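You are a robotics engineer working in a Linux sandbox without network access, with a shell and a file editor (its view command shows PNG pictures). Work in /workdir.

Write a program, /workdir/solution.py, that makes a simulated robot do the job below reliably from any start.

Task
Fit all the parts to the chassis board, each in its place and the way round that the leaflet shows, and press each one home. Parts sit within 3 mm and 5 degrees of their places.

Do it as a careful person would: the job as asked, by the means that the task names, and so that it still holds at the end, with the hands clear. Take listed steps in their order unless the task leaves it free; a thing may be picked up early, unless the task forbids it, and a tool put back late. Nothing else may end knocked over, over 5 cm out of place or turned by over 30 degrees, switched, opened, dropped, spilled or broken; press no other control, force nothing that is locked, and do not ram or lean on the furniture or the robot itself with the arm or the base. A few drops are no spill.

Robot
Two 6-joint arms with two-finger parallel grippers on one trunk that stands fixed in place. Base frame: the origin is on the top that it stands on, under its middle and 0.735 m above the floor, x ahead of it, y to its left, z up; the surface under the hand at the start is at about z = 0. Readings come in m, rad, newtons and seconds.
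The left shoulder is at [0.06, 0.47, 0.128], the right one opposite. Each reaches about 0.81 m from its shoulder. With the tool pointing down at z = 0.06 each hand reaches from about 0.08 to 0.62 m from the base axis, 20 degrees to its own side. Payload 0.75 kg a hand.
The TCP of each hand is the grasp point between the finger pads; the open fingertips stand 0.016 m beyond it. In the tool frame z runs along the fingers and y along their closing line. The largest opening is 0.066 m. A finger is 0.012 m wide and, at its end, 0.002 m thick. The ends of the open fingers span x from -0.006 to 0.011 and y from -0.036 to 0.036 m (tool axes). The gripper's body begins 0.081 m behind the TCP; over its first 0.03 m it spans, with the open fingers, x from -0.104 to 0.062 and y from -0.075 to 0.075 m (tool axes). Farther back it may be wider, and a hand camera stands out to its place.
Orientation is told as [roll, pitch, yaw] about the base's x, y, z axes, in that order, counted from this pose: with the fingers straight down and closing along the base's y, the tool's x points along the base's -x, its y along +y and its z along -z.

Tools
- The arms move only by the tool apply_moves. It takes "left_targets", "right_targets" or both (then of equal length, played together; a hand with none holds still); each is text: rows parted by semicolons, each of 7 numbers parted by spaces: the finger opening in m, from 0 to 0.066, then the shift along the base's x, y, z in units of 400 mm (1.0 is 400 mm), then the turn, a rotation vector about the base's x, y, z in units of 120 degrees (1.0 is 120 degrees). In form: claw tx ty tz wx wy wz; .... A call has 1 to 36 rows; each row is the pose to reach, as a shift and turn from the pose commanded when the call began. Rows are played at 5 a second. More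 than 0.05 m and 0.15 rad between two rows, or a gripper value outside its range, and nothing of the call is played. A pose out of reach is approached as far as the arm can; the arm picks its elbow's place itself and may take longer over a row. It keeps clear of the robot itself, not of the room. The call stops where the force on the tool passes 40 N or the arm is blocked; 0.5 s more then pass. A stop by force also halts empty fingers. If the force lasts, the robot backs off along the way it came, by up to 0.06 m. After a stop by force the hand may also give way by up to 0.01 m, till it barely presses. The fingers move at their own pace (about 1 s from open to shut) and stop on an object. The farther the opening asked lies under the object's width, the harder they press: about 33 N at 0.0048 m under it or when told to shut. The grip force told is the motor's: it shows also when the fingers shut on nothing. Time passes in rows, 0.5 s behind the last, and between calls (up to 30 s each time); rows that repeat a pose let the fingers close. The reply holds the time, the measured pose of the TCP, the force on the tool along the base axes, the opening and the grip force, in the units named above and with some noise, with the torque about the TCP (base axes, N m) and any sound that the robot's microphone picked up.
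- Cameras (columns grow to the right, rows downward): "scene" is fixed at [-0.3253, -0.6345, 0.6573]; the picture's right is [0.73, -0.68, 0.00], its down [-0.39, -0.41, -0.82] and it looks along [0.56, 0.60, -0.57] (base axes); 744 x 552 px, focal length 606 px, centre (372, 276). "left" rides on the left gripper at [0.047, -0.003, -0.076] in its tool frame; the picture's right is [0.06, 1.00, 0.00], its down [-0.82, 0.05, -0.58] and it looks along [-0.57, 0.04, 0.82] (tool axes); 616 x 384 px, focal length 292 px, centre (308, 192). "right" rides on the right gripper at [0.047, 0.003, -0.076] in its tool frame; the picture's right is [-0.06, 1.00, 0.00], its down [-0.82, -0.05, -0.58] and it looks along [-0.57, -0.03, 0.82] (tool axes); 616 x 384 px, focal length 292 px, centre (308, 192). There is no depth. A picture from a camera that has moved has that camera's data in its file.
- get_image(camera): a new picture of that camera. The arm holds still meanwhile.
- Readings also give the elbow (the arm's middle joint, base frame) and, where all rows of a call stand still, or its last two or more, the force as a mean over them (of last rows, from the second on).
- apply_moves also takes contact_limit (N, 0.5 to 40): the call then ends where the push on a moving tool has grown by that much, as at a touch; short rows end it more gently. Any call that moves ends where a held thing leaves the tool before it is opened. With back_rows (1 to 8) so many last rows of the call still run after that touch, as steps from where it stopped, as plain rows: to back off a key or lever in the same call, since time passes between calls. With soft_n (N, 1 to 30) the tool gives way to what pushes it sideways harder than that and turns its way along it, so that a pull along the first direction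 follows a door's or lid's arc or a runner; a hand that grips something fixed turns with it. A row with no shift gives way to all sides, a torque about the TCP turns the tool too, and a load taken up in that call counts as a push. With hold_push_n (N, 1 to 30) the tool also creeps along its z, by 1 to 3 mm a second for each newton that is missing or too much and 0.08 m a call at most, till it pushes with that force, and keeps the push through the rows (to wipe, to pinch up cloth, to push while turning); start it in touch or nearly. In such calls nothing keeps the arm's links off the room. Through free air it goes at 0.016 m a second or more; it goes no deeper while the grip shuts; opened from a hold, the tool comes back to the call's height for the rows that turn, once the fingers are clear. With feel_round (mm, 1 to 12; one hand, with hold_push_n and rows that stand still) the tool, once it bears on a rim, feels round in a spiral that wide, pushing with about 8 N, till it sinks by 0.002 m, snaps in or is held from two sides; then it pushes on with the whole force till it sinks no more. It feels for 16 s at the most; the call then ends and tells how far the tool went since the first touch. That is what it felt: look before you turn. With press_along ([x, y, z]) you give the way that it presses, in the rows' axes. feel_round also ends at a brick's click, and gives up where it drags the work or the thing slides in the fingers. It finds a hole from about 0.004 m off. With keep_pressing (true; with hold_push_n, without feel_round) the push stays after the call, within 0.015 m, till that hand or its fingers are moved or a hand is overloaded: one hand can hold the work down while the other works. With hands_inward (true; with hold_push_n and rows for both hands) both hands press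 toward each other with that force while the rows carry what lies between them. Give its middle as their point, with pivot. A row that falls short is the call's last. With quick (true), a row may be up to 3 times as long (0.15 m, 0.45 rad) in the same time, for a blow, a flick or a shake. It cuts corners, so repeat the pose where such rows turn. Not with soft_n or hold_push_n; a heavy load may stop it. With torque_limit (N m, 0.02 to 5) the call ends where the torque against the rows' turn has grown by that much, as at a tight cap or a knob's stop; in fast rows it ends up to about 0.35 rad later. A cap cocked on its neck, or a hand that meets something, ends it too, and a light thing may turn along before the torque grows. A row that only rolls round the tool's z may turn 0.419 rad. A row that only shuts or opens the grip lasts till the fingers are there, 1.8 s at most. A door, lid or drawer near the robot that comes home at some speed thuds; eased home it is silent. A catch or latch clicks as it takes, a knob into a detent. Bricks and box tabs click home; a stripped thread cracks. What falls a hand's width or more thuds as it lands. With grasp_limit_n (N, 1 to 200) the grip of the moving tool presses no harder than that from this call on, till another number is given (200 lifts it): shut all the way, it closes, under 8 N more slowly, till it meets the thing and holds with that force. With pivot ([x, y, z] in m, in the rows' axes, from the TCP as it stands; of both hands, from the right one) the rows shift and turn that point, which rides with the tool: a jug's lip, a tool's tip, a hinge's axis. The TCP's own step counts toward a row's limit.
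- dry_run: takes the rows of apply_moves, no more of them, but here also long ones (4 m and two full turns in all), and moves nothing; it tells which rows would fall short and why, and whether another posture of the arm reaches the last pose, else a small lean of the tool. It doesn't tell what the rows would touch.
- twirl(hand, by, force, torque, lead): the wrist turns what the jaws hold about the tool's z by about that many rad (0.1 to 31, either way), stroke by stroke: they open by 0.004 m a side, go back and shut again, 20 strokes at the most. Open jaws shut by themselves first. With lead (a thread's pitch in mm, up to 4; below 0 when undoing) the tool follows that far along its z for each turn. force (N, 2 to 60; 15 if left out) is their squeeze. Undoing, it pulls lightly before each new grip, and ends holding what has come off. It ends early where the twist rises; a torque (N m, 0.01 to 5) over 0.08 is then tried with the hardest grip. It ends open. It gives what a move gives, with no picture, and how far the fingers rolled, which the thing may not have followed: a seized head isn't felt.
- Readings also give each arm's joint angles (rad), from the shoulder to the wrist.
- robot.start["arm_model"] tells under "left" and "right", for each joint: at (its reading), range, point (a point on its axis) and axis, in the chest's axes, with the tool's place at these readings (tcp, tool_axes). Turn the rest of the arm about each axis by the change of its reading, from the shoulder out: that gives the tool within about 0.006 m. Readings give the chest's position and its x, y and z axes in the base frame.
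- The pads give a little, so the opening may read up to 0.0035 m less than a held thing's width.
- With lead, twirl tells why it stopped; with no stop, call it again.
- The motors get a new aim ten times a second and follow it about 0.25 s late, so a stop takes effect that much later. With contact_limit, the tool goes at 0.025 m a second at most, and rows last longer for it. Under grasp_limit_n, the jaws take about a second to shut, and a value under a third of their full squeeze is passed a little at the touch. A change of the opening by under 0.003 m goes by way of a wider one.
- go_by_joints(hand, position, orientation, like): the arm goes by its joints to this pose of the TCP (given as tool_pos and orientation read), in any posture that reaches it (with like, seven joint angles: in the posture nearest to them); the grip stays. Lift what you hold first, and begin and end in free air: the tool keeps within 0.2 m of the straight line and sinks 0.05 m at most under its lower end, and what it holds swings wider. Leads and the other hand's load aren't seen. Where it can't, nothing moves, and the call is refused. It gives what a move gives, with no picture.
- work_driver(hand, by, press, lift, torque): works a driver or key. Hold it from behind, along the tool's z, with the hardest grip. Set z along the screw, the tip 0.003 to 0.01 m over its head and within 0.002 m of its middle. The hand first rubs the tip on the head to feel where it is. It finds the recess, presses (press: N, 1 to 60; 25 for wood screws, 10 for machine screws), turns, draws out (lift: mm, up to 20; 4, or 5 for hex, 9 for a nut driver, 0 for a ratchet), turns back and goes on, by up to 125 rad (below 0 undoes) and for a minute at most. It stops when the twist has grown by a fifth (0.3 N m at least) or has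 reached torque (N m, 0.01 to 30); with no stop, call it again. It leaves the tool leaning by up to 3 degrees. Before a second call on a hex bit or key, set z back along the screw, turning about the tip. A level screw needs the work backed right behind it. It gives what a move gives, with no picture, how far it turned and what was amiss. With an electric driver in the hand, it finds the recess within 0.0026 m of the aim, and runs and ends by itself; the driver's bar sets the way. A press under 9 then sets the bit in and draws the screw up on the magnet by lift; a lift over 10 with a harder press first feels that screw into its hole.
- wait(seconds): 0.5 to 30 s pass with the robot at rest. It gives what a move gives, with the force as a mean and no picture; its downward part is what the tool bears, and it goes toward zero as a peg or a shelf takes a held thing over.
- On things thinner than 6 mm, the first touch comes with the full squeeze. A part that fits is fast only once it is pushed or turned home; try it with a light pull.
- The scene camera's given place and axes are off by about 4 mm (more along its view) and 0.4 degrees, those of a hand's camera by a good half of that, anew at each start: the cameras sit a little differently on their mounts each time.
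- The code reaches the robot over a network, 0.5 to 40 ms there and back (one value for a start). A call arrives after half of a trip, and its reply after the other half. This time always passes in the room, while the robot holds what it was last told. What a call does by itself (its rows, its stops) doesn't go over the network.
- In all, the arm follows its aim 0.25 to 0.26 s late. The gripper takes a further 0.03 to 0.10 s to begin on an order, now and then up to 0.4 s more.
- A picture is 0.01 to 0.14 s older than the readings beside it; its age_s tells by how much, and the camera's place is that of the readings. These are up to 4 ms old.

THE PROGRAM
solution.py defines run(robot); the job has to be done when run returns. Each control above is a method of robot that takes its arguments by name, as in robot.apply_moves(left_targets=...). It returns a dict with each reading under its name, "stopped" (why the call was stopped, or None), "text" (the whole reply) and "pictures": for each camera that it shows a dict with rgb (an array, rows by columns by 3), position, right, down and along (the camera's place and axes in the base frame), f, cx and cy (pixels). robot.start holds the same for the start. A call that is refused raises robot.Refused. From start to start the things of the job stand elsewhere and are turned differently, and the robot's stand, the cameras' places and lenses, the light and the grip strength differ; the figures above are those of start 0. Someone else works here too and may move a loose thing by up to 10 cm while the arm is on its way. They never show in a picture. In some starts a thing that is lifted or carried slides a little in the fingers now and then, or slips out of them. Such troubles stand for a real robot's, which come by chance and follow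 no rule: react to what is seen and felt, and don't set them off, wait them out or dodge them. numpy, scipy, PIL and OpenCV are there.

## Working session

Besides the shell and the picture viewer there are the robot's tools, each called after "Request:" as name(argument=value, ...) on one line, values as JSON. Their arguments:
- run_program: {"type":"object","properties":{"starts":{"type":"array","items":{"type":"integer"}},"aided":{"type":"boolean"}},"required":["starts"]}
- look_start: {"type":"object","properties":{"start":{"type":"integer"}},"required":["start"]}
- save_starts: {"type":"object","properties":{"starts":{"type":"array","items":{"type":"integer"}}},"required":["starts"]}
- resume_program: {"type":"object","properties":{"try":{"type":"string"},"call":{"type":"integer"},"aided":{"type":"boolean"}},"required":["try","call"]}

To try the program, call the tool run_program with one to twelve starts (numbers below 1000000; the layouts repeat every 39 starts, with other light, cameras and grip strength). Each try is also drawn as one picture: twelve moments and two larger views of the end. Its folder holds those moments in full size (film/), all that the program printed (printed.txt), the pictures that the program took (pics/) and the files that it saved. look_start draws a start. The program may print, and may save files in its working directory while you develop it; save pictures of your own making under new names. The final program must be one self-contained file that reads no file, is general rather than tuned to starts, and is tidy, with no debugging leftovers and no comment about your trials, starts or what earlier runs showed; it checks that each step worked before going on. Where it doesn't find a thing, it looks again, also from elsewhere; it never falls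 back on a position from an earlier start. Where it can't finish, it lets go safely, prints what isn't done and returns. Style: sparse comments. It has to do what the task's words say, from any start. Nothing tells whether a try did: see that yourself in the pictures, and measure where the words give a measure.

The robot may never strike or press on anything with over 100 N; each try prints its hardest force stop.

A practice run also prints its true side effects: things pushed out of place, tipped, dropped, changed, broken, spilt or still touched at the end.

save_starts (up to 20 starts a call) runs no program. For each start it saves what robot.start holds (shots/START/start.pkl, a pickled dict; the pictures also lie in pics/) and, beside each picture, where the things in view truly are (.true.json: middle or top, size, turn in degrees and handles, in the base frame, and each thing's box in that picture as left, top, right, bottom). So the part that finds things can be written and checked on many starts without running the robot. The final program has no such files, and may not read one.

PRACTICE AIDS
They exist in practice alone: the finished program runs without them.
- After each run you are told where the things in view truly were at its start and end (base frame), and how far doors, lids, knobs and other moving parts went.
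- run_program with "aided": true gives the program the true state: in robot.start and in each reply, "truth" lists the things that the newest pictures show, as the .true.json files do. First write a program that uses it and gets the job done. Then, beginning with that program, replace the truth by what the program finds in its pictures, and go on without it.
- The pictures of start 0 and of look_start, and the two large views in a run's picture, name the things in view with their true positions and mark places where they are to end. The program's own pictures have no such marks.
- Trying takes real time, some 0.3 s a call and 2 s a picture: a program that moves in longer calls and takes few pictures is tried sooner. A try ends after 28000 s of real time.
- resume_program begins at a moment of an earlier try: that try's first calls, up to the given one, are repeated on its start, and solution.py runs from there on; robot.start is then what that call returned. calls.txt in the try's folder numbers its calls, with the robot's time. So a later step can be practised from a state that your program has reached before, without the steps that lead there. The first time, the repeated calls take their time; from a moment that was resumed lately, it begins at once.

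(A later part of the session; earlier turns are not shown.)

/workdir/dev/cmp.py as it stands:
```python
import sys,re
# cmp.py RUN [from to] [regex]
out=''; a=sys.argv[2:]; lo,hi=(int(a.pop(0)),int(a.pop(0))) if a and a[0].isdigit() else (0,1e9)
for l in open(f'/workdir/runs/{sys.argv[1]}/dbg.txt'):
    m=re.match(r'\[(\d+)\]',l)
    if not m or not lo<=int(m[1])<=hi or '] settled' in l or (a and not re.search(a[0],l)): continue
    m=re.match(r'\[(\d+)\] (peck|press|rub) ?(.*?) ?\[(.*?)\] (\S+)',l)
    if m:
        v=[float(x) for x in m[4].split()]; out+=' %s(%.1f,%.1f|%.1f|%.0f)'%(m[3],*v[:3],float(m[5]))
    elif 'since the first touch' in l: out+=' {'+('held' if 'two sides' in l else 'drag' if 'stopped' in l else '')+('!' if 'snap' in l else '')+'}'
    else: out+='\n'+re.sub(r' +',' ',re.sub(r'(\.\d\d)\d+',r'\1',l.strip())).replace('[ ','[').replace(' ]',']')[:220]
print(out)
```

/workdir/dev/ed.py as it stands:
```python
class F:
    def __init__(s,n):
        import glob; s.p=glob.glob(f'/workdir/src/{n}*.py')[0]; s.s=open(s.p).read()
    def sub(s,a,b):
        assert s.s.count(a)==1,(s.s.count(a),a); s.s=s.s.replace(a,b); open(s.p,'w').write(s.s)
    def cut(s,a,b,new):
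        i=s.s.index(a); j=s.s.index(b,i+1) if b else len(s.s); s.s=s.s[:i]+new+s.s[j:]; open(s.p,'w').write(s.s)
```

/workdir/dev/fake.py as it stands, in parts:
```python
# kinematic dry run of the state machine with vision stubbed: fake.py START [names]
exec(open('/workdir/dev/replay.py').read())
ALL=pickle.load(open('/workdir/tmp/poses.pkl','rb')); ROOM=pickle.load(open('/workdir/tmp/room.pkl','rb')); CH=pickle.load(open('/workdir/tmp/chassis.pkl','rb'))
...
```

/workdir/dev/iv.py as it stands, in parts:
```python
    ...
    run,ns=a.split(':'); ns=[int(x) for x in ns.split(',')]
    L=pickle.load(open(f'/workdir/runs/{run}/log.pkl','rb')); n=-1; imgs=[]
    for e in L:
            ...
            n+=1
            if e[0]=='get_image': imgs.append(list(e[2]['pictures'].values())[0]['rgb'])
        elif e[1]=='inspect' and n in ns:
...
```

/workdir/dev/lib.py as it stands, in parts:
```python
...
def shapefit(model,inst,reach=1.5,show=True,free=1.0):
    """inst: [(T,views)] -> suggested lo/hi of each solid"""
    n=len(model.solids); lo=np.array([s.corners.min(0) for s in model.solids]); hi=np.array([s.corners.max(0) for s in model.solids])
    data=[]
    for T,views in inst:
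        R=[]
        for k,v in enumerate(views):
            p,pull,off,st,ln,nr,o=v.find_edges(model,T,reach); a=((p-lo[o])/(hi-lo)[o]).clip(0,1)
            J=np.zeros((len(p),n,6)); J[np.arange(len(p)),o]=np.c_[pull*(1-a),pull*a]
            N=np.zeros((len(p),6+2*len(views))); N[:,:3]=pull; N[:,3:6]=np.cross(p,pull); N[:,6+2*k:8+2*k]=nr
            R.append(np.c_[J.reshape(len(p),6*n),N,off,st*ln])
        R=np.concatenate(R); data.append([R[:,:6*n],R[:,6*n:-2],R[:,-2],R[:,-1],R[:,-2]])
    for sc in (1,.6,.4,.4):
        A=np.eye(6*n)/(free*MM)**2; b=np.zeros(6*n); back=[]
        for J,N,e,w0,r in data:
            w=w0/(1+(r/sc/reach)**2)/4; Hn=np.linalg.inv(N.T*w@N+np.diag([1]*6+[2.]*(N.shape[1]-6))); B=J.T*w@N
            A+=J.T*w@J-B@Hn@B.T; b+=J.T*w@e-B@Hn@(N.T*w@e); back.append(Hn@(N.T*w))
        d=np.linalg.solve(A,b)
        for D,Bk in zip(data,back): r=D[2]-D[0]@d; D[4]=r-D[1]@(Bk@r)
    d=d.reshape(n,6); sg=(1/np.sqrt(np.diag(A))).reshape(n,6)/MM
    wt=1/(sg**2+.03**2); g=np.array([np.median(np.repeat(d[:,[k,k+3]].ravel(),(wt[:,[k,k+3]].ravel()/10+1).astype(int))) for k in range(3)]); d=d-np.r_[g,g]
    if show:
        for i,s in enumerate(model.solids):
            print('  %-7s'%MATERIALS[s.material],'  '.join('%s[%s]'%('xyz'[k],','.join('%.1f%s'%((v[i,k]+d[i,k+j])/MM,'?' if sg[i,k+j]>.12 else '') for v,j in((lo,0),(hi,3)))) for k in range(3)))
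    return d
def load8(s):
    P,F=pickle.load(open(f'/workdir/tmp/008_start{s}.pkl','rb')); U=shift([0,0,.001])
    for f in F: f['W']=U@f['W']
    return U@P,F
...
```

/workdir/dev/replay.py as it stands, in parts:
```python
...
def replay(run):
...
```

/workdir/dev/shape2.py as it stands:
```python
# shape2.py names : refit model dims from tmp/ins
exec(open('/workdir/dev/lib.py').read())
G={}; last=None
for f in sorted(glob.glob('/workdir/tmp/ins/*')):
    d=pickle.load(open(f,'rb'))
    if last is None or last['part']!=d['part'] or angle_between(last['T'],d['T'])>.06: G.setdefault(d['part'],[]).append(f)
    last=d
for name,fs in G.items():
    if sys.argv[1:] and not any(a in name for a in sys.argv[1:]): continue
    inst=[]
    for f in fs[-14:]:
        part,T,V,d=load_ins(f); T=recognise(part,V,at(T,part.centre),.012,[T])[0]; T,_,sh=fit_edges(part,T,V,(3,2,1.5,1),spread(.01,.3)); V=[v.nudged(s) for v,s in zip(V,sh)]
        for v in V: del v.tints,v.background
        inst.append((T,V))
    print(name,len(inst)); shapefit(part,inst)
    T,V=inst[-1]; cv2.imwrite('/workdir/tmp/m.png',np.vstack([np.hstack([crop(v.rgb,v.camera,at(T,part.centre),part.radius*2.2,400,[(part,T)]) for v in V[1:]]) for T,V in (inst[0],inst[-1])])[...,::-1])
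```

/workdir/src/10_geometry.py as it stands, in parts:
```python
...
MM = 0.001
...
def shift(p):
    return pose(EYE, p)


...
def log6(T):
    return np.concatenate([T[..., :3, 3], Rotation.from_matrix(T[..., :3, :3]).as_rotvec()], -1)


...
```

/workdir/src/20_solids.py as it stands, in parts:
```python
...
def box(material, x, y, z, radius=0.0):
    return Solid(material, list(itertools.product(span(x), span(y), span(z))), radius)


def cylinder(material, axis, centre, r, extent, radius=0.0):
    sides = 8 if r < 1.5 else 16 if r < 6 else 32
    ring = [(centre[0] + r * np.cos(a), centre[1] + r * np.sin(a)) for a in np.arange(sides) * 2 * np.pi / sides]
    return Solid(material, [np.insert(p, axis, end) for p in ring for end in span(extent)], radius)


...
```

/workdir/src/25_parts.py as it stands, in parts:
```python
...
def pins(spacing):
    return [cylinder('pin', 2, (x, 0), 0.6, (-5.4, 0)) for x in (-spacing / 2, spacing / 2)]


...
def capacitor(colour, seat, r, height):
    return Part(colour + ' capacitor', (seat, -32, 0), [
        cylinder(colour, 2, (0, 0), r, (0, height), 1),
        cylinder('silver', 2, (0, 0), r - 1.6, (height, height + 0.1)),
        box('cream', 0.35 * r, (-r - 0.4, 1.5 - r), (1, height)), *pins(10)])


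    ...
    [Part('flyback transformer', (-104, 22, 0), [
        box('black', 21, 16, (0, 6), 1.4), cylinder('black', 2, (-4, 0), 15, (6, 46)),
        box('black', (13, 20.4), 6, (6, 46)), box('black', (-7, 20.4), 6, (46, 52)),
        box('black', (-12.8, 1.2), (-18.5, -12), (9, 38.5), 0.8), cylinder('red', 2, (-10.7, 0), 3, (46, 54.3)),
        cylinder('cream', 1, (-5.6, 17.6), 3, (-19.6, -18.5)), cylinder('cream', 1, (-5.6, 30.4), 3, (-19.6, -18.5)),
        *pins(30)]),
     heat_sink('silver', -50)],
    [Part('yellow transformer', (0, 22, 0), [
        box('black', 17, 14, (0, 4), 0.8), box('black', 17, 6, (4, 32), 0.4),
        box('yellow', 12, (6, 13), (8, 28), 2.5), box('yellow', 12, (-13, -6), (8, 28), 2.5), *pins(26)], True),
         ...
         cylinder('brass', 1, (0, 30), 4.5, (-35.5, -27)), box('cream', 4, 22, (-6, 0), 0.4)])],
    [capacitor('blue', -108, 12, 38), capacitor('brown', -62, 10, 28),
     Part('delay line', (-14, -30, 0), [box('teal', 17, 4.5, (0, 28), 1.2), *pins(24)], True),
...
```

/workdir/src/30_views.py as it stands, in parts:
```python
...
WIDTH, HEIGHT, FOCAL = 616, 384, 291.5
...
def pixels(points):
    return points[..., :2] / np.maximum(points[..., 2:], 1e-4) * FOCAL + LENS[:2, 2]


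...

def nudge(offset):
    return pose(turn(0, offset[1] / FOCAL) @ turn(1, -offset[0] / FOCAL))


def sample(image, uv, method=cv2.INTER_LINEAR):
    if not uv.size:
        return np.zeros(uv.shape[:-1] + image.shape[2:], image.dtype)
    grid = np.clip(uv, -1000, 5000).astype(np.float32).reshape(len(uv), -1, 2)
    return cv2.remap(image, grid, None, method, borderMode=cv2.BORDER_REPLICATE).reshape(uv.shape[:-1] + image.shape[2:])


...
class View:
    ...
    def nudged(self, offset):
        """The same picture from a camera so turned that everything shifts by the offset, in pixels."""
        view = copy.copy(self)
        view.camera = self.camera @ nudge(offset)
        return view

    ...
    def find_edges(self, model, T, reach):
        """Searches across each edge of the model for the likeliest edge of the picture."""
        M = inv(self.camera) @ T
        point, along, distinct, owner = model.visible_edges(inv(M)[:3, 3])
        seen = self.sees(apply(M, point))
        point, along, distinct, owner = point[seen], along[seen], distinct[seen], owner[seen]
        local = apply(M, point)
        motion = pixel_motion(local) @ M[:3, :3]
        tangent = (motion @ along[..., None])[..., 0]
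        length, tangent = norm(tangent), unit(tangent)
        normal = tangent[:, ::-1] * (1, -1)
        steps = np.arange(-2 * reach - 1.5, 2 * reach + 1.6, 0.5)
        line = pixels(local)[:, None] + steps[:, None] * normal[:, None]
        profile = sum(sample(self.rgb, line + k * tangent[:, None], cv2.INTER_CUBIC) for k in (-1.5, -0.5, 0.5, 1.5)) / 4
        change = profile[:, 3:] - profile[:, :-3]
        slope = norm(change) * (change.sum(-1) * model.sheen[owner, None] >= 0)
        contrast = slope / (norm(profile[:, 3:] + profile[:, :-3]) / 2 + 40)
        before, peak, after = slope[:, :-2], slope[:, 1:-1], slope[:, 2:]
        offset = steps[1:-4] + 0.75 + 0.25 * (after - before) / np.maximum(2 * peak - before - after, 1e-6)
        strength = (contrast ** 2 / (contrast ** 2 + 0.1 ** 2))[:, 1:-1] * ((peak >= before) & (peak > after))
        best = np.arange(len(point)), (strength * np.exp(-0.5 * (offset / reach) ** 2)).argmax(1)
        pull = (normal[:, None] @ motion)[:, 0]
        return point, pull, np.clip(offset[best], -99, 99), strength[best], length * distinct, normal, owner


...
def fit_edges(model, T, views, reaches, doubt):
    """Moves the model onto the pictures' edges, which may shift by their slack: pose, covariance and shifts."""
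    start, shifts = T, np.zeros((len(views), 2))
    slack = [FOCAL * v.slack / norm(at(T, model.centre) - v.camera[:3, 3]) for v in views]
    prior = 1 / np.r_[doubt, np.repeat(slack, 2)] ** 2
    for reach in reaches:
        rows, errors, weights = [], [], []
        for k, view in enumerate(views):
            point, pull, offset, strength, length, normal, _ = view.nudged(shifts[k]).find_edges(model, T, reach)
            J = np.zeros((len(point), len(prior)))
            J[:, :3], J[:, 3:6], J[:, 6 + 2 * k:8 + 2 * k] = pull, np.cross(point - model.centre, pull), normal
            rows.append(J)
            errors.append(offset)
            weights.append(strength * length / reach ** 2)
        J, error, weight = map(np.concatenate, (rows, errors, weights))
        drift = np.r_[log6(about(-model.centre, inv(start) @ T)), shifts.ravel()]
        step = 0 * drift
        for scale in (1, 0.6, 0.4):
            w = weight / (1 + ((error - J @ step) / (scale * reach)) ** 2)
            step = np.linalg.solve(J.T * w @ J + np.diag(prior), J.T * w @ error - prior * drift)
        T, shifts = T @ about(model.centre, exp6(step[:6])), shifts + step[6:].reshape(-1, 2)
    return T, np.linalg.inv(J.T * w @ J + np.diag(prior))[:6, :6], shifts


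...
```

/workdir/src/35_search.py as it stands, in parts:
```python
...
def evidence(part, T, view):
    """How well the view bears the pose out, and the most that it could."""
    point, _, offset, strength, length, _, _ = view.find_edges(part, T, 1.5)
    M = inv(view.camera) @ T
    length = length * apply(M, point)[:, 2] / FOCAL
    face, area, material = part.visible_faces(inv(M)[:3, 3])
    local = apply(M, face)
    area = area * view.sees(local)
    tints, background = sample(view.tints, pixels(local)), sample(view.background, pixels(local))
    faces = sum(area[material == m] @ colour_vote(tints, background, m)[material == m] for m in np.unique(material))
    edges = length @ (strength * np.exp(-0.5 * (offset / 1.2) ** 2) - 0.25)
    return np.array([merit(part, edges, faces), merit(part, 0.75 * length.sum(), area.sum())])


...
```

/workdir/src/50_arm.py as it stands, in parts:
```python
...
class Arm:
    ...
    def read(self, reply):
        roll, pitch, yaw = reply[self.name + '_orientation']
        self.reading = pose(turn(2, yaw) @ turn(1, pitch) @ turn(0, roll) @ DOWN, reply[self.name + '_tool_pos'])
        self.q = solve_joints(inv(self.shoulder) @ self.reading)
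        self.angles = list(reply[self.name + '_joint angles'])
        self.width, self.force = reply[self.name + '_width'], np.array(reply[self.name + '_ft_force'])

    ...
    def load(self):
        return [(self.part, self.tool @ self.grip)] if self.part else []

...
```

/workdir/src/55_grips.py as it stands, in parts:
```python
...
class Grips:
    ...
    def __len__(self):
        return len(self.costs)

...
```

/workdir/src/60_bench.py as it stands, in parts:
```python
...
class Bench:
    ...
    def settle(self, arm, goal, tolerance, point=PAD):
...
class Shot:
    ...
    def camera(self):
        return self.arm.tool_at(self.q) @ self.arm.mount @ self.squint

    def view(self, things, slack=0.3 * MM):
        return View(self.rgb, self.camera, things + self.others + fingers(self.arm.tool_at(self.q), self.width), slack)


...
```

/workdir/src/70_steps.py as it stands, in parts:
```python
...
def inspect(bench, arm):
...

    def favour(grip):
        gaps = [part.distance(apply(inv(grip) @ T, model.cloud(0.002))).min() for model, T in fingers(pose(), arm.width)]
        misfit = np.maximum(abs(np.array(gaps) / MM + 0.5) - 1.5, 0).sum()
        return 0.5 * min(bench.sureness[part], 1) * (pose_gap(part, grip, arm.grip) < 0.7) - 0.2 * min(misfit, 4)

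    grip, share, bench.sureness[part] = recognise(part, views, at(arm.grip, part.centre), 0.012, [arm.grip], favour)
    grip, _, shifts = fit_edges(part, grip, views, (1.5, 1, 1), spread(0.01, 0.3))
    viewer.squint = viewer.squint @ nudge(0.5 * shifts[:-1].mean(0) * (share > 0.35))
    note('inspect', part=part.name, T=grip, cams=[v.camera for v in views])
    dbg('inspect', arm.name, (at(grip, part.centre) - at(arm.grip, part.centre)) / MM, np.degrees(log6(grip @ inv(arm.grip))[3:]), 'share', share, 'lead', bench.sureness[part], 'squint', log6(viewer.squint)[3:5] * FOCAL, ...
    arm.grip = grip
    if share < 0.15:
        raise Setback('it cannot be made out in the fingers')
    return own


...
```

```bash
cd /workdir && cat > tmp/e.py <<'E'
exec(open('dev/ed.py').read())
f=F('30')
f.cut("def nudge(offset):","def sample(","")
f.sub('''        """The same picture from a camera so turned that everything shifts by the offset, in pixels."""
''','')
f.sub("self.camera @ nudge(offset)","self.camera @ shift(offset)")
f.sub("length * distinct, normal, owner","length * distinct, owner")
f.cut('''    """Moves the model onto the pictures' edges, which''',"    for reach in reaches:",'''    """Moves the model onto the pictures' edges; the cameras shift by their slack. Pose, covariance and shifts."""
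    start, shifts = T, np.zeros((len(views), 3))
    prior = 1 / np.r_[doubt, np.outer([view.slack for view in views], (1, 1, 2.5)).ravel()] ** 2
''')
f.sub("point, pull, offset, strength, length, normal, _ =","point, pull, offset, strength, length, _ =")
f.sub('''            J[:, :3], J[:, 3:6], J[:, 6 + 2 * k:8 + 2 * k] = pull, np.cross(point - model.centre, pull), normal
''','''            J[:, :3], J[:, 3:6] = pull, np.cross(point - model.centre, pull)
            J[:, 6 + 3 * k:9 + 3 * k] = -pull @ T[:3, :3].T @ view.camera[:3, :3]
''')
f.sub("step[6:].reshape(-1, 2)","step[6:].reshape(-1, 3)")
F('35').sub("strength, length, _, _ = view.find_edges","strength, length, _ = view.find_edges")
f=F('70')
f.sub("@ nudge(0.5 *","@ shift(0.5 *"); f.sub("log6(viewer.squint)[3:5] * FOCAL, 'rest', shifts[:-1].std(0))","viewer.squint[:3, 3] / MM, 'rest', shifts[:-1].std(0) / MM)")
f=F('25')
f.sub("(-5.4, 0)","(-5.5, 0)"); f.sub("box('black', 21, 16, (0, 6), 1.4), cylinder('black', 2, (-4, 0), 15, (6, 46))","box('black', 21, 16, (-0.4, 6), 1.2), cylinder('black', 2, (-4, 0), 15.2, (6, 46))")
f.sub("(-18.5, -12), (9, 38.5)","(-18.7, -12), (9, 38.5)")
f.sub("""        cylinder('cream', 1, (-5.6, 17.6), 3, (-19.6, -18.5)), cylinder('cream', 1, (-5.6, 30.4), 3, (-19.6, -18.5)),
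        *pins(30)""","""        *[cylinder('cream', 1, (-5.8, z), 3, (-21.7, -18.7)) for z in (17.2, 30.3)], *pins(30)""")
f.sub("capacitor('blue', -108, 12, 38)","capacitor('blue', -108, 12.25, 38)"); f.sub("(4, 32), 0.4","(4, 31.6), 0.4")
s=open('dev/lib.py').read()
s=s.replace("p,pull,off,st,ln,nr,o=","p,pull,off,st,ln,o=").replace("6+2*len(views)","6+3*len(views)").replace("N[:,6+2*k:8+2*k]=nr","N[:,6+3*k:9+3*k]=-pull@T[:3,:3].T@v.camera[:3,:3]*(.0005,.0005,0)")
open('dev/lib.py','w').write(s)
E
python3 tmp/e.py; python3 dev/shape2.py flyback 'blue cap' | sed 's/  */ /g'; python3 dev/cmp.py 013_start36 105 200 | cut -c1-300;  python3 dev/cmp.py 013_start36 300 470 'LOC|pick|pre|width|SET|stop|reach' | cut -c1-200 | awk '!/LOCATED/||n++%5==0' | grep -v "no hand"
```

```text
flyback transformer 14
 black x[-20.8,20.8] y[-15.8,15.9] z[-0.6,6.1]
 black x[-19.2,11.3] y[-15.2,15.2] z[6.3,46.0]
 black x[13.0,20.5] y[-6.0,6.0] z[6.3,46.0]
 black x[-6.9,20.5] y[-5.9,5.9] z[46.3,52.0]
 black x[-12.8,1.1] y[-18.7,-11.5?] z[8.9,38.4]
 red x[-13.7,-7.5] y[-2.9,3.1] z[46.0,54.2]
 cream x[-9.2,-2.7] y[-22.0,-18.9] z[13.5,20.2]
 cream x[-9.3,-2.7] y[-22.0,-18.9] z[27.3,33.5]
 pin x[-15.6,-14.5] y[-0.5,0.7] z[-5.8,-0.0?]
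 pin x[14.4,15.6] y[-0.7,0.7] z[-5.7,-0.0?]
blue capacitor 10
 blue x[-12.2,12.3] y[-12.2,12.3] z[-0.0,38.0]
 silver x[-10.7,10.6] y[-10.6,10.5] z[38.0?,38.0]
 cream x[-4.4,4.5] y[-12.6,-11.1?] z[1.0,38.0]
 pin x[-5.5,-4.4] y[-0.6,0.5] z[-5.4,0.0]
 pin x[4.5,5.6] y[-0.7,0.5] z[-5.4,0.0]

[111] inspect left [0.4 0.21 0.09] [0.41 0.47 0.43] share 0.63 lead 1.42 squint [0.24 -0.08] rest [0.55 0.97]
[111] held cost [0.31] seat [3.36] pad [0.53 4.43 30.32] up [-0.72 -0. -0.7] pass None
[116] hover slid 0.72 0.92 0.88 seat [0.21 -0.12 -0.23 0.95 -0.81 -0.15] 0.99 3202.57 (1.5,0.2|5.6|6) 6(2.1,1.9|5.3|13) 11(2.2,3.1|4.5|18) 16(2.1,5.8|2.3|21) 20(1.6,8.2|-2.5|20) (0.2,-0.6|3.0|2) 6(-1.1,-1.3|-2.6|8) 11(-1.3,1.6|-4.8|15) 16(-3.1,3.0|-10.8|16) 20(-6.4,2.8|-21.1|17) (-1.1,-0.7|2.0|0) {}
[136] SETBACK it would not go home
[147] inspect left [-12.91 -0.08 -9.51] [-48.01 -6.22 170.22] share 0.38 lead 0.13 squint [0.47 -0.12] rest [0.4 0.32]
[147] held cost [0.27] seat [inf] pad [-0.2 3.39 16.48] up [0.98 -0.01 -0.22] pass 254
[147] meeting [0.26 0.11 0.13] [[-0.72 0.27 0.14 -0.77 1.4 -1.64]] [[1.41 0.54 -0.39 -0.61 1.01 -0.83]]
[153] pre [0.64 0.73 -0.1] 0.84 share 0.31 9.54
[157] width 0.0 for 12.0
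[159] SETBACK the fingers did not get hold of it
[170] inspect left [-0.88 -0.08 -2.85] [-58.17 7.34 -169.9] share 0.63 lead 0.44 squint [0.48 -0.01] rest [0.46 0.69]
[170] held cost [0.31] seat [inf] pad [0.41 6.05 19.37] up [-0.91 -0. 0.42] pass 250
[170] meeting [0.38 0.06 0.15] [[-0.54 0.65 -0.25 -1.24 1.55 1.36]] [[1.05 0.46 -0.24 -0.11 0.66 -1.22]]
[174] pre [0. 0.49 0.49] 0.2 share 0.58 9.72
[179] width 16.6 for 17.2
[191] inspect right [-0.31 -0.03 0.89] [-0.55 -0.06 -0.03] share 0.69 lead 1.05 squint [0.6 -0.21] rest [0.89 0.42]
[191] held cost [0.83] seat [2.91] pad [-5.99 -0.05 21.92] up [0.5 -0.01 -0.87] pass None
[195] hover slid 0.22 0.81 0.78 seat [0.25 -0.02 -0.49 -1.24 -1.14 1.03] 0.97 4245.01

[308] LOCATED delay line [184.53 423. 16.07] up [0.84 0.54 0.] share 0.75 lead 0.14
[343] LOCATED delay line [189.04 425.42 16.02] up [-0.84 -0.54 -0.] share 0.83 lead 0.74
[358] pick right 10.23 pad [0. 3.79 5.99] spare 6.0
[362] pre [-0.01 -0.32 0.44] 0.94 share 0.76 16.53
[375] reply {'stopped': 'stopped in row 1 (right hand): the force on the tool passed its limit at 43 N (the readings are from after the stop); the commanded pose is now the measured one'}
[376] width 29.1 for 24.0
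[378] SETBACK the fingers did not get hold of it
[398] LOCATED mains choke [489.74 -268.17 12.11] up [0.36 -0.92 -0.15] share 0.7 lead 5.08
[423] pick right 3.96 pad [-3.93 0. 7.51] spare 14.0
[427] pre [-0.17 -0.19 0.98] 0.04 share 0.91 9.86
[428] reply {'stopped': 'stopped in row 3 (right hand): the force on the tool passed its limit at 41 N (the readings are from after the stop); the commanded pose is now the measured one'}
[429] SETBACK the arm was stopped
[436] LOCATED relay [243.18 -340.17 13.82] up [-0.5 -0.87 0.01] share 0.81 lead 1.57
[436] pick right 3.97 pad [6. 0. 4.6] spare 14.0
[440] pre [0.19 -0.3 -0.04] 0.65 share 0.87 10.78
[453] width 15.0 for 16.0
[468] pre [0.75 0.1 0.24] 0.49 share 0.88 10.21
```

```bash
cd /workdir
cat > dev/calls.py <<'E'
# calls.py RUN from to
import pickle,sys,numpy as np
L=[e for e in pickle.load(open(f'/workdir/runs/{sys.argv[1]}/log.pkl','rb')) if e[0]!='note']
for n in range(int(sys.argv[2]),int(sys.argv[3])+1):
    k,kw,r=L[n]; a='left' if 'left' in str(kw) else 'right'
    if k=='wait': a=last
    last=a
    if a+'_tool_pos' in r: print(n,k[:5],a[0],len(kw.get(a+'_targets','').split(';')),(np.array(r[a+'_tool_pos'])*1000).round(1).tolist(),np.round(r[a+'_ft_force']).astype(int).tolist(),round(r[a+'_width']*1000,1),(r['stopped'] or '')[:20],r.get('heard') or '')
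    else: print(n,k,kw)
E
cat > dev/im.py <<'E'
# im.py RUN:n,n .. whole pictures (last picture at or before call n)
import pickle,sys,numpy as np,cv2
T=[]
for a in sys.argv[1:]:
    run,ns=a.split(':'); L=[e for e in pickle.load(open(f'/workdir/runs/{run}/log.pkl','rb')) if e[0]!='note']
    for n in map(int,ns.split(',')):
        while L[n][0]!='get_image': n-=1
        im=cv2.imdecode(list(L[n][2]['pictures'].values())[0]['rgb'],1)[...,::-1].copy(); cv2.putText(im,f'{run[9:]}:{n}',(4,16),0,.6,(0,255,255),2); T.append(cv2.resize(im,(493,307),interpolation=cv2.INTER_AREA))
c=min(3,len(T))
while len(T)%c: T.append(T[0]*0)
cv2.imwrite('/workdir/tmp/m.png',np.vstack([np.hstack(T[i:i+c]) for i in range(0,len(T),c)]))
E
python3 dev/calls.py 013_start36 360 378; python3 dev/calls.py 013_start36 425 431; python3 dev/calls.py 013_start36 441 445; python3 dev/cmp.py 013_start27 320 390 'LOC|pick|pre|width|SET|insp'; python3 dev/cmp.py 013_start7 395 480 'LOC|pick|pre|width|SET|insp|peck|press|rub' | cut -c1-300; python3 dev/cmp.py 013_start26 368 425 'LOC|pick|pre|width|SET|insp|tip|foam|reply'; python3 dev/im.py 013_start36:362,427,422
```

```text
360 apply r 8 [485.6, -261.5, 73.4] [5, 3, 0] 29.8  
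361 apply r 4 [487.0, -263.4, 51.5] [0, 1, 2] 29.8  
362 get_image {'camera': 'right'}
363 apply r 5 [488.8, -264.5, 29.3] [1, 1, 12] 30.7  
364 apply r 1 [488.8, -264.5, 29.3] [-4, -1, 12] 30.4  
365 apply r 1 [488.9, -264.6, 29.2] [-6, -2, 14] 30.7  
366 apply r 1 [489.1, -264.5, 29.2] [-5, 1, 16] 31.4  
367 apply r 1 [489.1, -264.5, 29.2] [-9, -2, 16] 31.4  
368 apply r 1 [489.2, -264.5, 29.2] [-10, -2, 19] 31.4  
369 apply r 1 [489.2, -264.2, 29.1] [-9, -3, 19] 31.7  
370 apply r 1 [489.5, -264.0, 29.2] [-12, -3, 22] 32.3  
371 apply r 1 [489.6, -263.9, 29.2] [-11, -2, 28] 32.6  
372 apply r 1 [490.0, -263.6, 29.2] [-18, -7, 27] 33.0  
373 apply r 1 [489.9, -263.8, 29.2] [-17, -6, 27] 32.6  
374 apply r 1 [490.0, -263.8, 29.2] [-14, -4, 31] 32.6  
375 apply r 1 [488.8, -264.3, 29.3] [2, 1, 2] 29.1 stopped in row 1 (ri 
376 wait r 1 [488.8, -264.3, 29.4] [1, 1, 1] 29.1  
377 apply r 1 [488.0, -264.7, 29.4] [-1, -1, 0] 36.2  
378 apply r 7 [487.5, -260.3, 79.0] [0, 0, -4] 36.2  
425 apply r 14 [258.0, -331.7, 64.7] [2, 2, 0] 30.1  
426 apply r 4 [251.4, -339.4, 31.3] [0, 1, 2] 30.1  
427 get_image {'camera': 'right'}
428 apply r 3 [248.7, -342.2, 17.9] [0, 0, 4] 30.1 stopped in row 3 (ri 
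429 wait r 1 [248.8, -342.3, 18.0] [0, -1, 0] 30.1  
430 go_by r 1 [248.8, -342.3, 18.0] [0, -1, -1] 30.1  
431 apply r 5 [254.4, -334.8, 46.1] [-2, -3, 0] 65.9  
441 apply r 4 [242.9, -346.8, 19.6] [1, 0, 2] 30.1  
442 apply r 2 [243.2, -348.3, 28.5] [-1, 0, -2] 30.1  
443 apply r 1 [244.9, -345.0, 20.0] [-2, -2, 1] 30.1  
444 apply r 2 [245.9, -344.5, 28.9] [0, 0, -3] 30.1  
445 apply r 1 [242.0, -346.5, 22.0] [1, 0, 2] 30.1  
 6(-0.2,0.6|-0.7|10)
[331] LOCATED delay line [217.49 292.67 15.93] up [-0.85 -0.25 -0.47] share 0.8 lead 0.83
[331] pick left 3.97 pad [-0. -2.77 22.84] spare 14.0
[335] pre [-0.54 0.3 -0.92] 0.36 share 0.82 12.05
[337] width 33.6 for 34.0
[348] inspect left [-0.48 -3.24 -0.38] [154.06 7.61 -91.97] share 0.59 lead 0.66 squint [0.79 0.89] rest [0.65 0.4]
[354] pre [0.09 0.86 0.67] 0.62 share 0.1 6.06
[355] SETBACK it is no longer where it was
[366] inspect left [0.01 -0.13 -0.18] [0.07 0. -0.44] share 0.59 lead 0.38 squint [0.79 0.78] rest [0.84 0.57]
[371] pre [-0.58 0.17 -0.19] 0.31 share 0.1 6.02
[372] SETBACK it is no longer where it was
[383] inspect left [0.88 -0.44 0.12] [-1.44 -0.58 -2.97] share 0.58 lead 0.2 squint [1.07 0.7] rest [0.71 0.74]
[387] pre [-0.5 2. 0.55] 0.51 share 0.2 5.04
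 (-6.3,-0.2|6.1|12) 6(-8.5,-0.1|5.8|18) 11(-10.4,-0.4|5.0|22) 16(-11.9,-0.9|3.5|26) 20(-12.6,-3.0|-0.9|28) (-3.8,-2.4|2.5|7) 6(-6.0,-2.9|-0.9|16) 11(-6.9,-2.9|-4.2|21) 16(-7.5,-3.1|-5.8|27) 20(-7.5,-3.1|-6.1|38) (-3.4,-1.6|-0.4|5) feel(-7.1,-2.5|-5.7|1) restated(-7.1,-2.5|-5.6|0)
[428] SETBACK it would not go home
[438] inspect right [2.32 -0.1 -7.12] [6.64 -2.53 2.83] share 0.56 lead 0.18 squint [2.48 -2.17] rest [0.41 0.23]
[445] pre [2.6 1.5 0.43] 0.39 share 0.51 8.94
[450] width 13.9 for 14.0
[463] inspect left [-0.49 0.76 0.88] [-7.23 -0.21 0.07] share 0.43 lead 0.23 squint [-0.78 -0.11] rest [0.53 0.78]
[470] pre [-0.12 -1.98 -1.01] 0.58 share -0.01 8.86
[471] SETBACK it is no longer where it was

[374] LOCATED mains choke [470.99 -345.31 33.45] up [-0. 0. 1.] share 0.58 lead 6.59
[374] pick right 1.75 pad [-0. 0. 12.15] spare 14.0
[377] pre [0.46 -0.2 -0.28] 0.16 share 0.65 14.81
[379] width 13.9 for 15.91
[379] tip over 14 [np.float64(3.1), np.float64(3.7), np.float64(3.9), np.float64(3.5), np.float64(3.1), np.float64(3.5), np.float64(3.9), np.float64(3.7)]
[382] foam (np.float64(0.57), np.float64(693.06)) (np.float64(0.64), np.float64(1327.17))
[390] reply {'stopped': 'stopped in row 11 (right hand): the held thing left the tool; the commanded pose is now the measured one', 'heard': 'thud'}
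[391] SETBACK it slipped out of the fingers
[399] LOCATED mains choke [212.73 124.46 10.18] up [-0.96 -0.07 -0.26] share 0.68 lead 4.92
[399] pick left 4.21 pad [-0. -0.78 8.25] spare 14.0
[403] pre [-0.05 -0.11 -0.17] 0.52 share 0.85 16.51
[408] width 22.8 for 24.0
[420] inspect left [-0.05 0.33 -0.8] [-0.33 -0.43 0.31] share 0.47 lead 5.04 squint [-0.23 0.38] rest [0.3 0.59]
```

View /workdir/tmp/m.png

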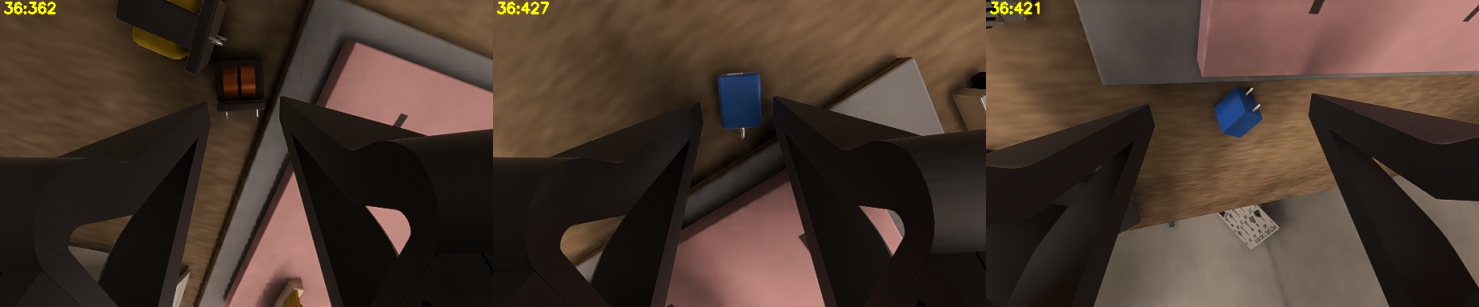

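```bash
cd /workdir
grep -h "settled" runs/013_start*/dbg.txt | awk '{print $2,$3}' | sed 's/not settled.*/not/' | sort | uniq -c | tr -s ' \n' ' '; python3 dev/calls.py 013_start7 399 406;  python3 dev/cmp.py 013_start14 195 260 'LOC|pick|pre|width|SET|insp|tip|foam|reply' | cut -c1-150;  python3 dev/cmp.py 013_start16 395 440 'LOC|pick|pre|width|SET|insp|tip|foam|reply'| cut -c1-150; grep -h foam runs/013_start{24,36,5}/dbg.txt | sed 's/np.float64//g;s/\(\.[0-9][0-9]\)[0-9]*/\1/g'; python3 dev/im.py 013_start7:470 013_start27:354 013_start7:400 $(for s in 14 16 24; do echo 013_start$s:$(grep -m1 foam runs/013_start$s/dbg.txt | sed 's/\[\([0-9]*\).*/\1/'); done)
```

```text
 2 not 78 settled 1 1 settled 10 1 settled 11 76 settled 2 62 settled 3 48 settled 4 16 settled 5 6 settled 6 5 settled 7 3 settled 8 1 settled 9 399 apply r 5 [322.3, -77.9, 70.8] [0, 1, 2] 50.9  
400 get_image {'camera': 'right'}
401 apply r 2 [306.9, -70.2, 68.1] [2, 6, 0] 50.9  
402 apply r 4 [321.4, -82.2, 67.9] [1, 2, 0] 50.9  
403 apply r 4 [321.1, -76.7, 63.8] [0, -2, 12] 50.9  
404 apply r 2 [321.2, -75.0, 63.4] [-2, -5, 18] 50.9  
405 apply r 2 [321.0, -73.3, 62.6] [-3, -7, 22] 50.9  
406 apply r 2 [320.6, -72.1, 61.0] [-2, -7, 26] 50.9  

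[201] LOCATED blue capacitor [411.17 -406.83 43.28] up [-0. 0. 1.] share 0.71 lead 1.22
[201] pick right 1.38 pad [1. -0.2 19.05] spare 14.0
[204] pre [-0.27 0.77 1.18] 0.19 share 0.64 11.94
[209] width 23.7 for 24.39
[209] tip over 16 [np.float64(3.1), np.float64(3.6), np.float64(4.4), np.float64(3.6), np.float64(2.7), np.float64(2.9), np.float64(4.4), np.float64(3
[212] foam (np.float64(0.82), np.float64(1381.16)) (np.float64(0.43), np.float64(691.27))
[213] reply {'stopped': 'stopped in row 18 (right hand): the force on the tool passed its limit at 51 N (the readings are from after the stop); the co
[216] reply {'stopped': 'stopped in row 5 (right hand): the force on the tool passed its limit at 47 N (the readings are from after the stop); the com
[217] SETBACK it slipped out of the fingers
[224] LOCATED blue capacitor [496.92 -228.74 148.14] up [-0.36 -0.36 0.86] share 0.67 lead 0.29
[224] pick right 1.86 pad [1. -0.2 19.05] spare 14.0
[228] pre [-1.68 -0.84 0.62] 0.54 share 0.48 11.96
[232] width 23.7 for 24.39
[236] reply {'stopped': 'stopped in row 13 (right hand): the held thing left the tool; the commanded pose is now the measured one'}
[237] SETBACK it slipped out of the fingers
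 6(-1.1,-0.4|2.7|15) 11(-1.7,0.4|2.7|19) 16(-2.0,0.4|2.6|25) 20(-2.8,0.4|2.6|27) {held!}
[414] LOCATED delay line [392.85 415.91 40.59] up [0. -0. -1.] share 0.65 lead 1.51
[414] pick left 3.33 pad [0. 0. 14.05] spare 14.0
[418] pre [0.47 -0.51 -0.69] 0.56 share 0.8 9.77
[420] width 32.9 for 34.0
[422] reply {'heard': 'pop'}
[432] inspect left [2.06 -0.26 -4.83] [2.54 -5.32 3.45] share 0.61 lead 1.18 squint [-0.31 0.68] rest [1.17 0.73]
[440] pre [0.56 -0.03 0.45] 0.97 share 0.3 5.7
[303] foam ((0.42), (1046.52)) ((0.02), (388.10))
[232] foam ((0.59), (770.10)) ((0.83), (435.19))
[276] foam ((0.19), (1147.00)) ((0.26), (533.97))Traceback (most recent call last):
  File "/workdir/dev/im.py", line 6, in <module>
    for n in map(int,ns.split(',')):
             ~~~^^^^^^^^^^^^^^^^^^^
ValueError: invalid literal for int() with base 10: ''
```

View /workdir/tmp/m.png

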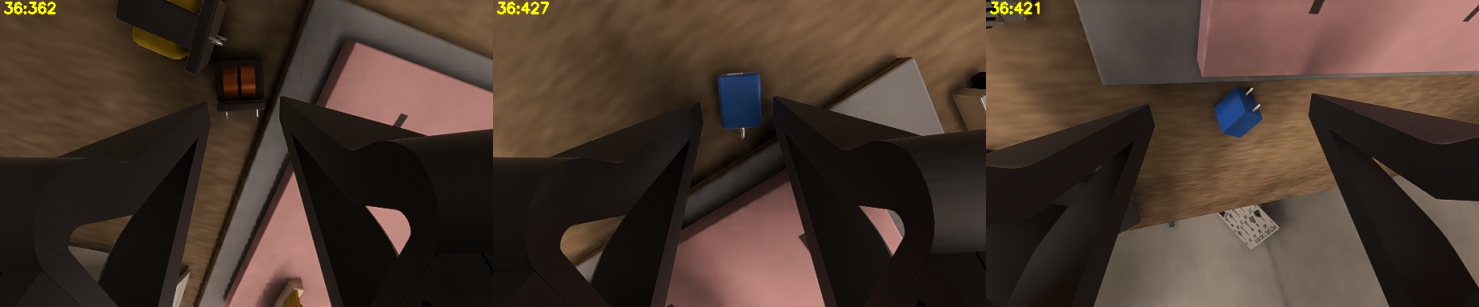

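```bash
cd /workdir && sed -n '/^\[395\]/,/^\[404\]/p' runs/013_start7/dbg.txt | cut -c1-200; grep -n "settled" runs/013_start7/dbg.txt | tail -n +14 | head -12;  python3 dev/calls.py 013_start14 208 212; python3 dev/calls.py 013_start24 299 303; python3 dev/im.py 013_start7:470 013_start27:354 013_start14:204,212 013_start24:297,303
```

```text
87:[311] settled 4 [ 0.15  0.25 -0.36]
93:[332] settled 2 [0.05 0.02 1.35]
98:[355] settled 3 [-0.87  0.04  0.7 ]
107:[382] settled 10 [-0.49 -1.62  1.02]
112:[402] settled 2 [ 0.33  0.19 -0.39]
118:[411] settled 3 [-0.36 -0.45 -0.18]
124:[423] settled 6 [-0.46 -0.34 -0.18]
134:[449] settled 4 [ 0.91 -0.47  0.31]
150:[511] settled 7 [0.88 0.46 0.65]
155:[533] settled 3 [-0.27  0.73  0.5 ]
161:[544] settled 5 [-0.19  0.43 -1.44]
171:[565] settled 3 [0.11 0.75 0.47]
208 apply r 1 [412.6, -405.4, 55.4] [-3, 0, 1] 37.9  
209 apply r 1 [412.9, -404.9, 55.4] [-4, -1, -1] 23.7  
210 apply r 19 [429.7, -399.7, 59.9] [-1, -4, 8] 29.0  
211 apply r 7 [429.8, -398.7, 88.9] [1, 1, -4] 24.4  
212 get_image {'camera': 'right'}
299 apply l 1 [385.2, 265.1, 50.2] [-1, 1, 0] 34.0  
300 apply l 1 [385.1, 265.1, 50.2] [-3, 2, 1] 18.6  
301 apply l 19 [398.9, 256.4, 45.1] [-5, 5, 4] 25.6  
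302 apply l 10 [397.1, 254.8, 94.7] [0, -1, -2] 18.4  
303 get_image {'camera': 'left'}
```

View /workdir/tmp/m.png

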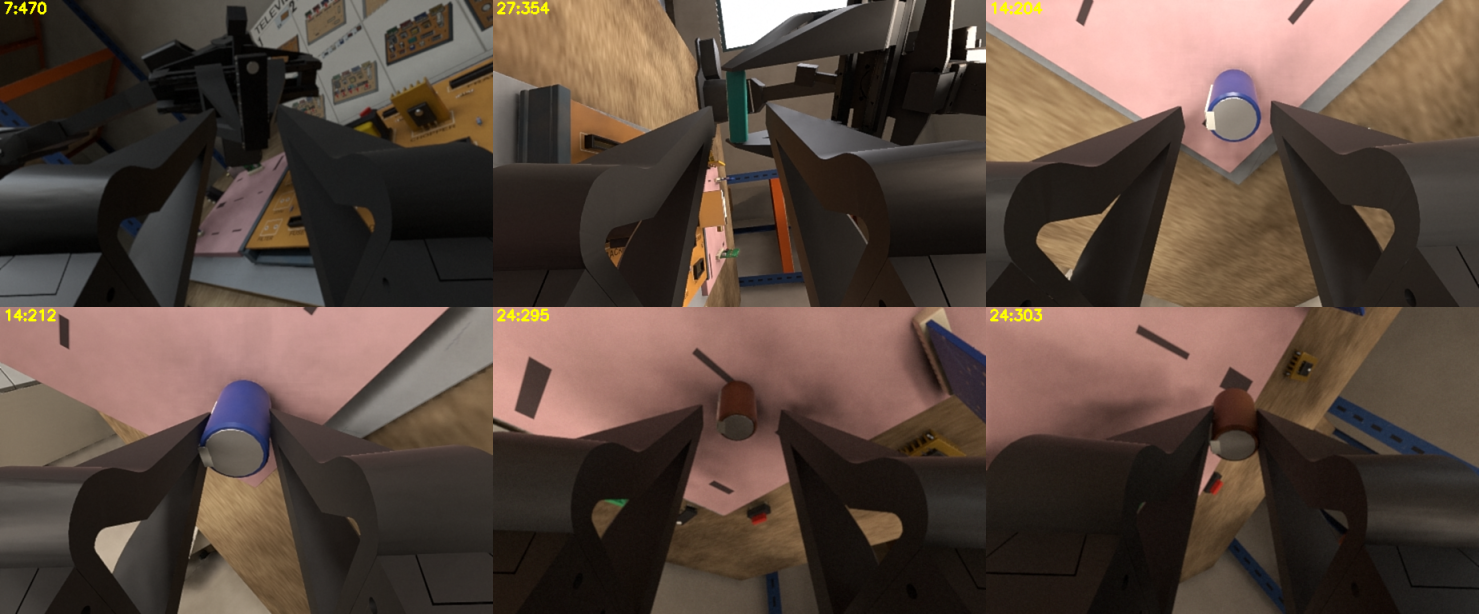

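```bash
cd /workdir
cat > tmp/e.py <<'E'
exec(open('dev/replay.py').read())
b,shots,notes,qs=replay('013_start7'); L=[e for e in pickle.load(open('runs/013_start7/log.pkl','rb')) if e[0]!='note']
for n in (398,399,401,402,403,404): print(n,qs[n][1],L[n][2]['right_joint angles'],L[n][1]['right_targets'].split(';')[-1])
E
python3 tmp/e.py; python3 dev/cmp.py 013_start7 385 402 | cut -c1-200
```

```text
398 [ 1.135  0.336  0.006 -0.318  1.114 -1.868] [1.136, 0.335, 0.0, 1.58, -0.319, 1.112, -1.868]  0.000000 0.082466 -0.065783 -0.070081 -0.266357 -0.224218 0.610868
399 [ 1.1    0.373  0.059 -0.34   1.002 -1.826] [1.101, 0.374, 0.0, 1.63, -0.34, 1.002, -1.826]  0.000000 0.047378 -0.027765 -0.088269 0.006895 -0.001957 -0.027699
401 [ 1.139  0.371  0.073 -0.348  0.991 -1.813] [1.14, 0.372, 0.0, 1.644, -0.347, 0.991, -1.813]  0.000000 -0.045454 0.029088 0.019823 0.009787 -0.007248 0.020551
402 [ 1.102  0.372  0.073 -0.352  1.004 -1.804] [1.101, 0.372, 0.0, 1.644, -0.351, 1.004, -1.805]  0.000000 0.046555 -0.034638 -0.005580 -0.008266 0.002279 -0.025419
403 [ 1.109  0.38   0.077 -0.362  0.973 -1.797] [1.108, 0.38, 0.0, 1.649, -0.363, 0.972, -1.798]  0.000000 -0.022800 0.016975 -0.049223 -0.003783 0.003390 0.014518
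404 [ 1.112  0.378  0.085 -0.371  0.955 -1.783] [1.112, 0.379, 0.0, 1.656, -0.374, 0.955, -1.782]  0.000000 -0.007288 0.006610 -0.022437 -0.000273 0.002107 0.002943

[394] inspect right [-0.09 -0.05 2.9] [-0.29 22.03 -0.33] share 0.55 lead 0.21 squint [2.77 -1.8] rest [0.75 0.82]
[394] held cost [2.12] seat [4.47] pad [0.75 -0.64 6.12] up [0.38 -0. -0.92] pass None
[400] hover slid 0.93 0.98 0.97 seat [-0.04 0.48 -0.25 1.96 -2.01 1.33] 0.94 3159.22
```

```bash
cd /workdir && cat dev/fit8.py | head -40; python3 - <<'E'
exec(open('dev/lib.py').read())
P,F=load8(35); print([ (f['tag'],f.get('h') or f.get('arm')) for f in F if f['tag']=='survey'].__len__(), F[0].keys(), len(F))
for f in F:
    if f['tag']=='survey': print(f['W'][:3,3],f['W'][:3,2],f['w'])
E
```

```text
from lib import *
from multiprocessing import Pool
def job(s):
    F,mk,room=scene8(s); out={}
    for n in dict.fromkeys(f['tag'] for f in F):
        if n in (None,'cal','survey','leaflet'): continue
        part=PART[NAMES.get(n,n)]
        if len(sys.argv)>1 and not any(a in part.name for a in sys.argv[1:]): continue
        ks=[k for k,f in enumerate(F) if f['tag']==n]; V=[mk(F[k]) for k in ks]
        c=np.array(F[ks[-1]]['all'][n]['centre']) if n in F[ks[-1]]['all'] else np.array([*CHIP[s],.01])
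        t=time.time(); Ps,sc=rough_poses(part,V,c,.014); t1=time.time()
        Ps=np.array([refine(part,T,V,(3,2,1.5)) for T in Ps[:6]]); E=np.array([np.mean([evidence(part,T,v) for v in V],0) for T in Ps]); o=distinct_poses(part,Ps,E[:,0],2,.4)
        T=refine(part,Ps[o[0]],V,(1.5,1,1)); out[part.name]=(T,ks,V)
        print(s,part.name,len(V),'t %.1f %.1f'%(t1-t,time.time()-t1),'rank',o[0],'rough',sc[:2].round(1),'ev',E[o,0].round(2),'frac %.2f'%(E[o[0],0]/E[o[0],1]),'d',((at(T,part.centre)-c)*1000).round(0),flush=True)
        for v in V: v.tints=v.tints.astype(np.float16); del v.background; v.rgb=v.rgb.astype(np.uint8)
        pickle.dump((T,V),open(f'../tmp/inst/{part.name}_{s}.pkl','wb')); out={}
os.makedirs('../tmp/inst',exist_ok=True)
if __name__=='__main__': Pool(2).map(job,STARTS,1)
14 dict_keys(['i', 'h', 'img', 'C', 'rep', 'cmd', 'tag', 'truth', 'f', 'P', 'ids', 'u', 'Cb', 'S', 'all', 'W', 'X', 'w']) 110
[ 0.257 -0.18   0.258] [-0.033  0.241 -0.97 ] 0.066
[ 0.196 -0.21   0.276] [ 0.309 -0.265 -0.913] 0.066
[ 0.416 -0.129  0.277] [ 0.377 -0.064 -0.924] 0.066
[ 0.423 -0.263  0.266] [ 0.462 -0.043 -0.886] 0.066
[ 0.434 -0.483  0.271] [ 0.066 -0.249 -0.966] 0.066
[ 0.3   -0.286  0.257] [ 0.378 -0.432 -0.818] 0.066
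[ 0.187 -0.455  0.277] [ 0.484 -0.066 -0.872] 0.066
[0.179 0.17  0.279] [ 0.241 -0.302 -0.922] 0.066
[0.116 0.215 0.267] [ 0.386 -0.067 -0.92 ] 0.066
[0.452 0.197 0.266] [ 0.223 -0.161 -0.961] 0.066
[0.559 0.317 0.264] [-0.466  0.182 -0.866] 0.066
[0.458 0.409 0.269] [ 0.234  0.506 -0.83 ] 0.066
[0.235 0.37  0.272] [ 0.519 -0.126 -0.846] 0.066
[0.293 0.404 0.268] [-0.01   0.575 -0.818] 0.066
```

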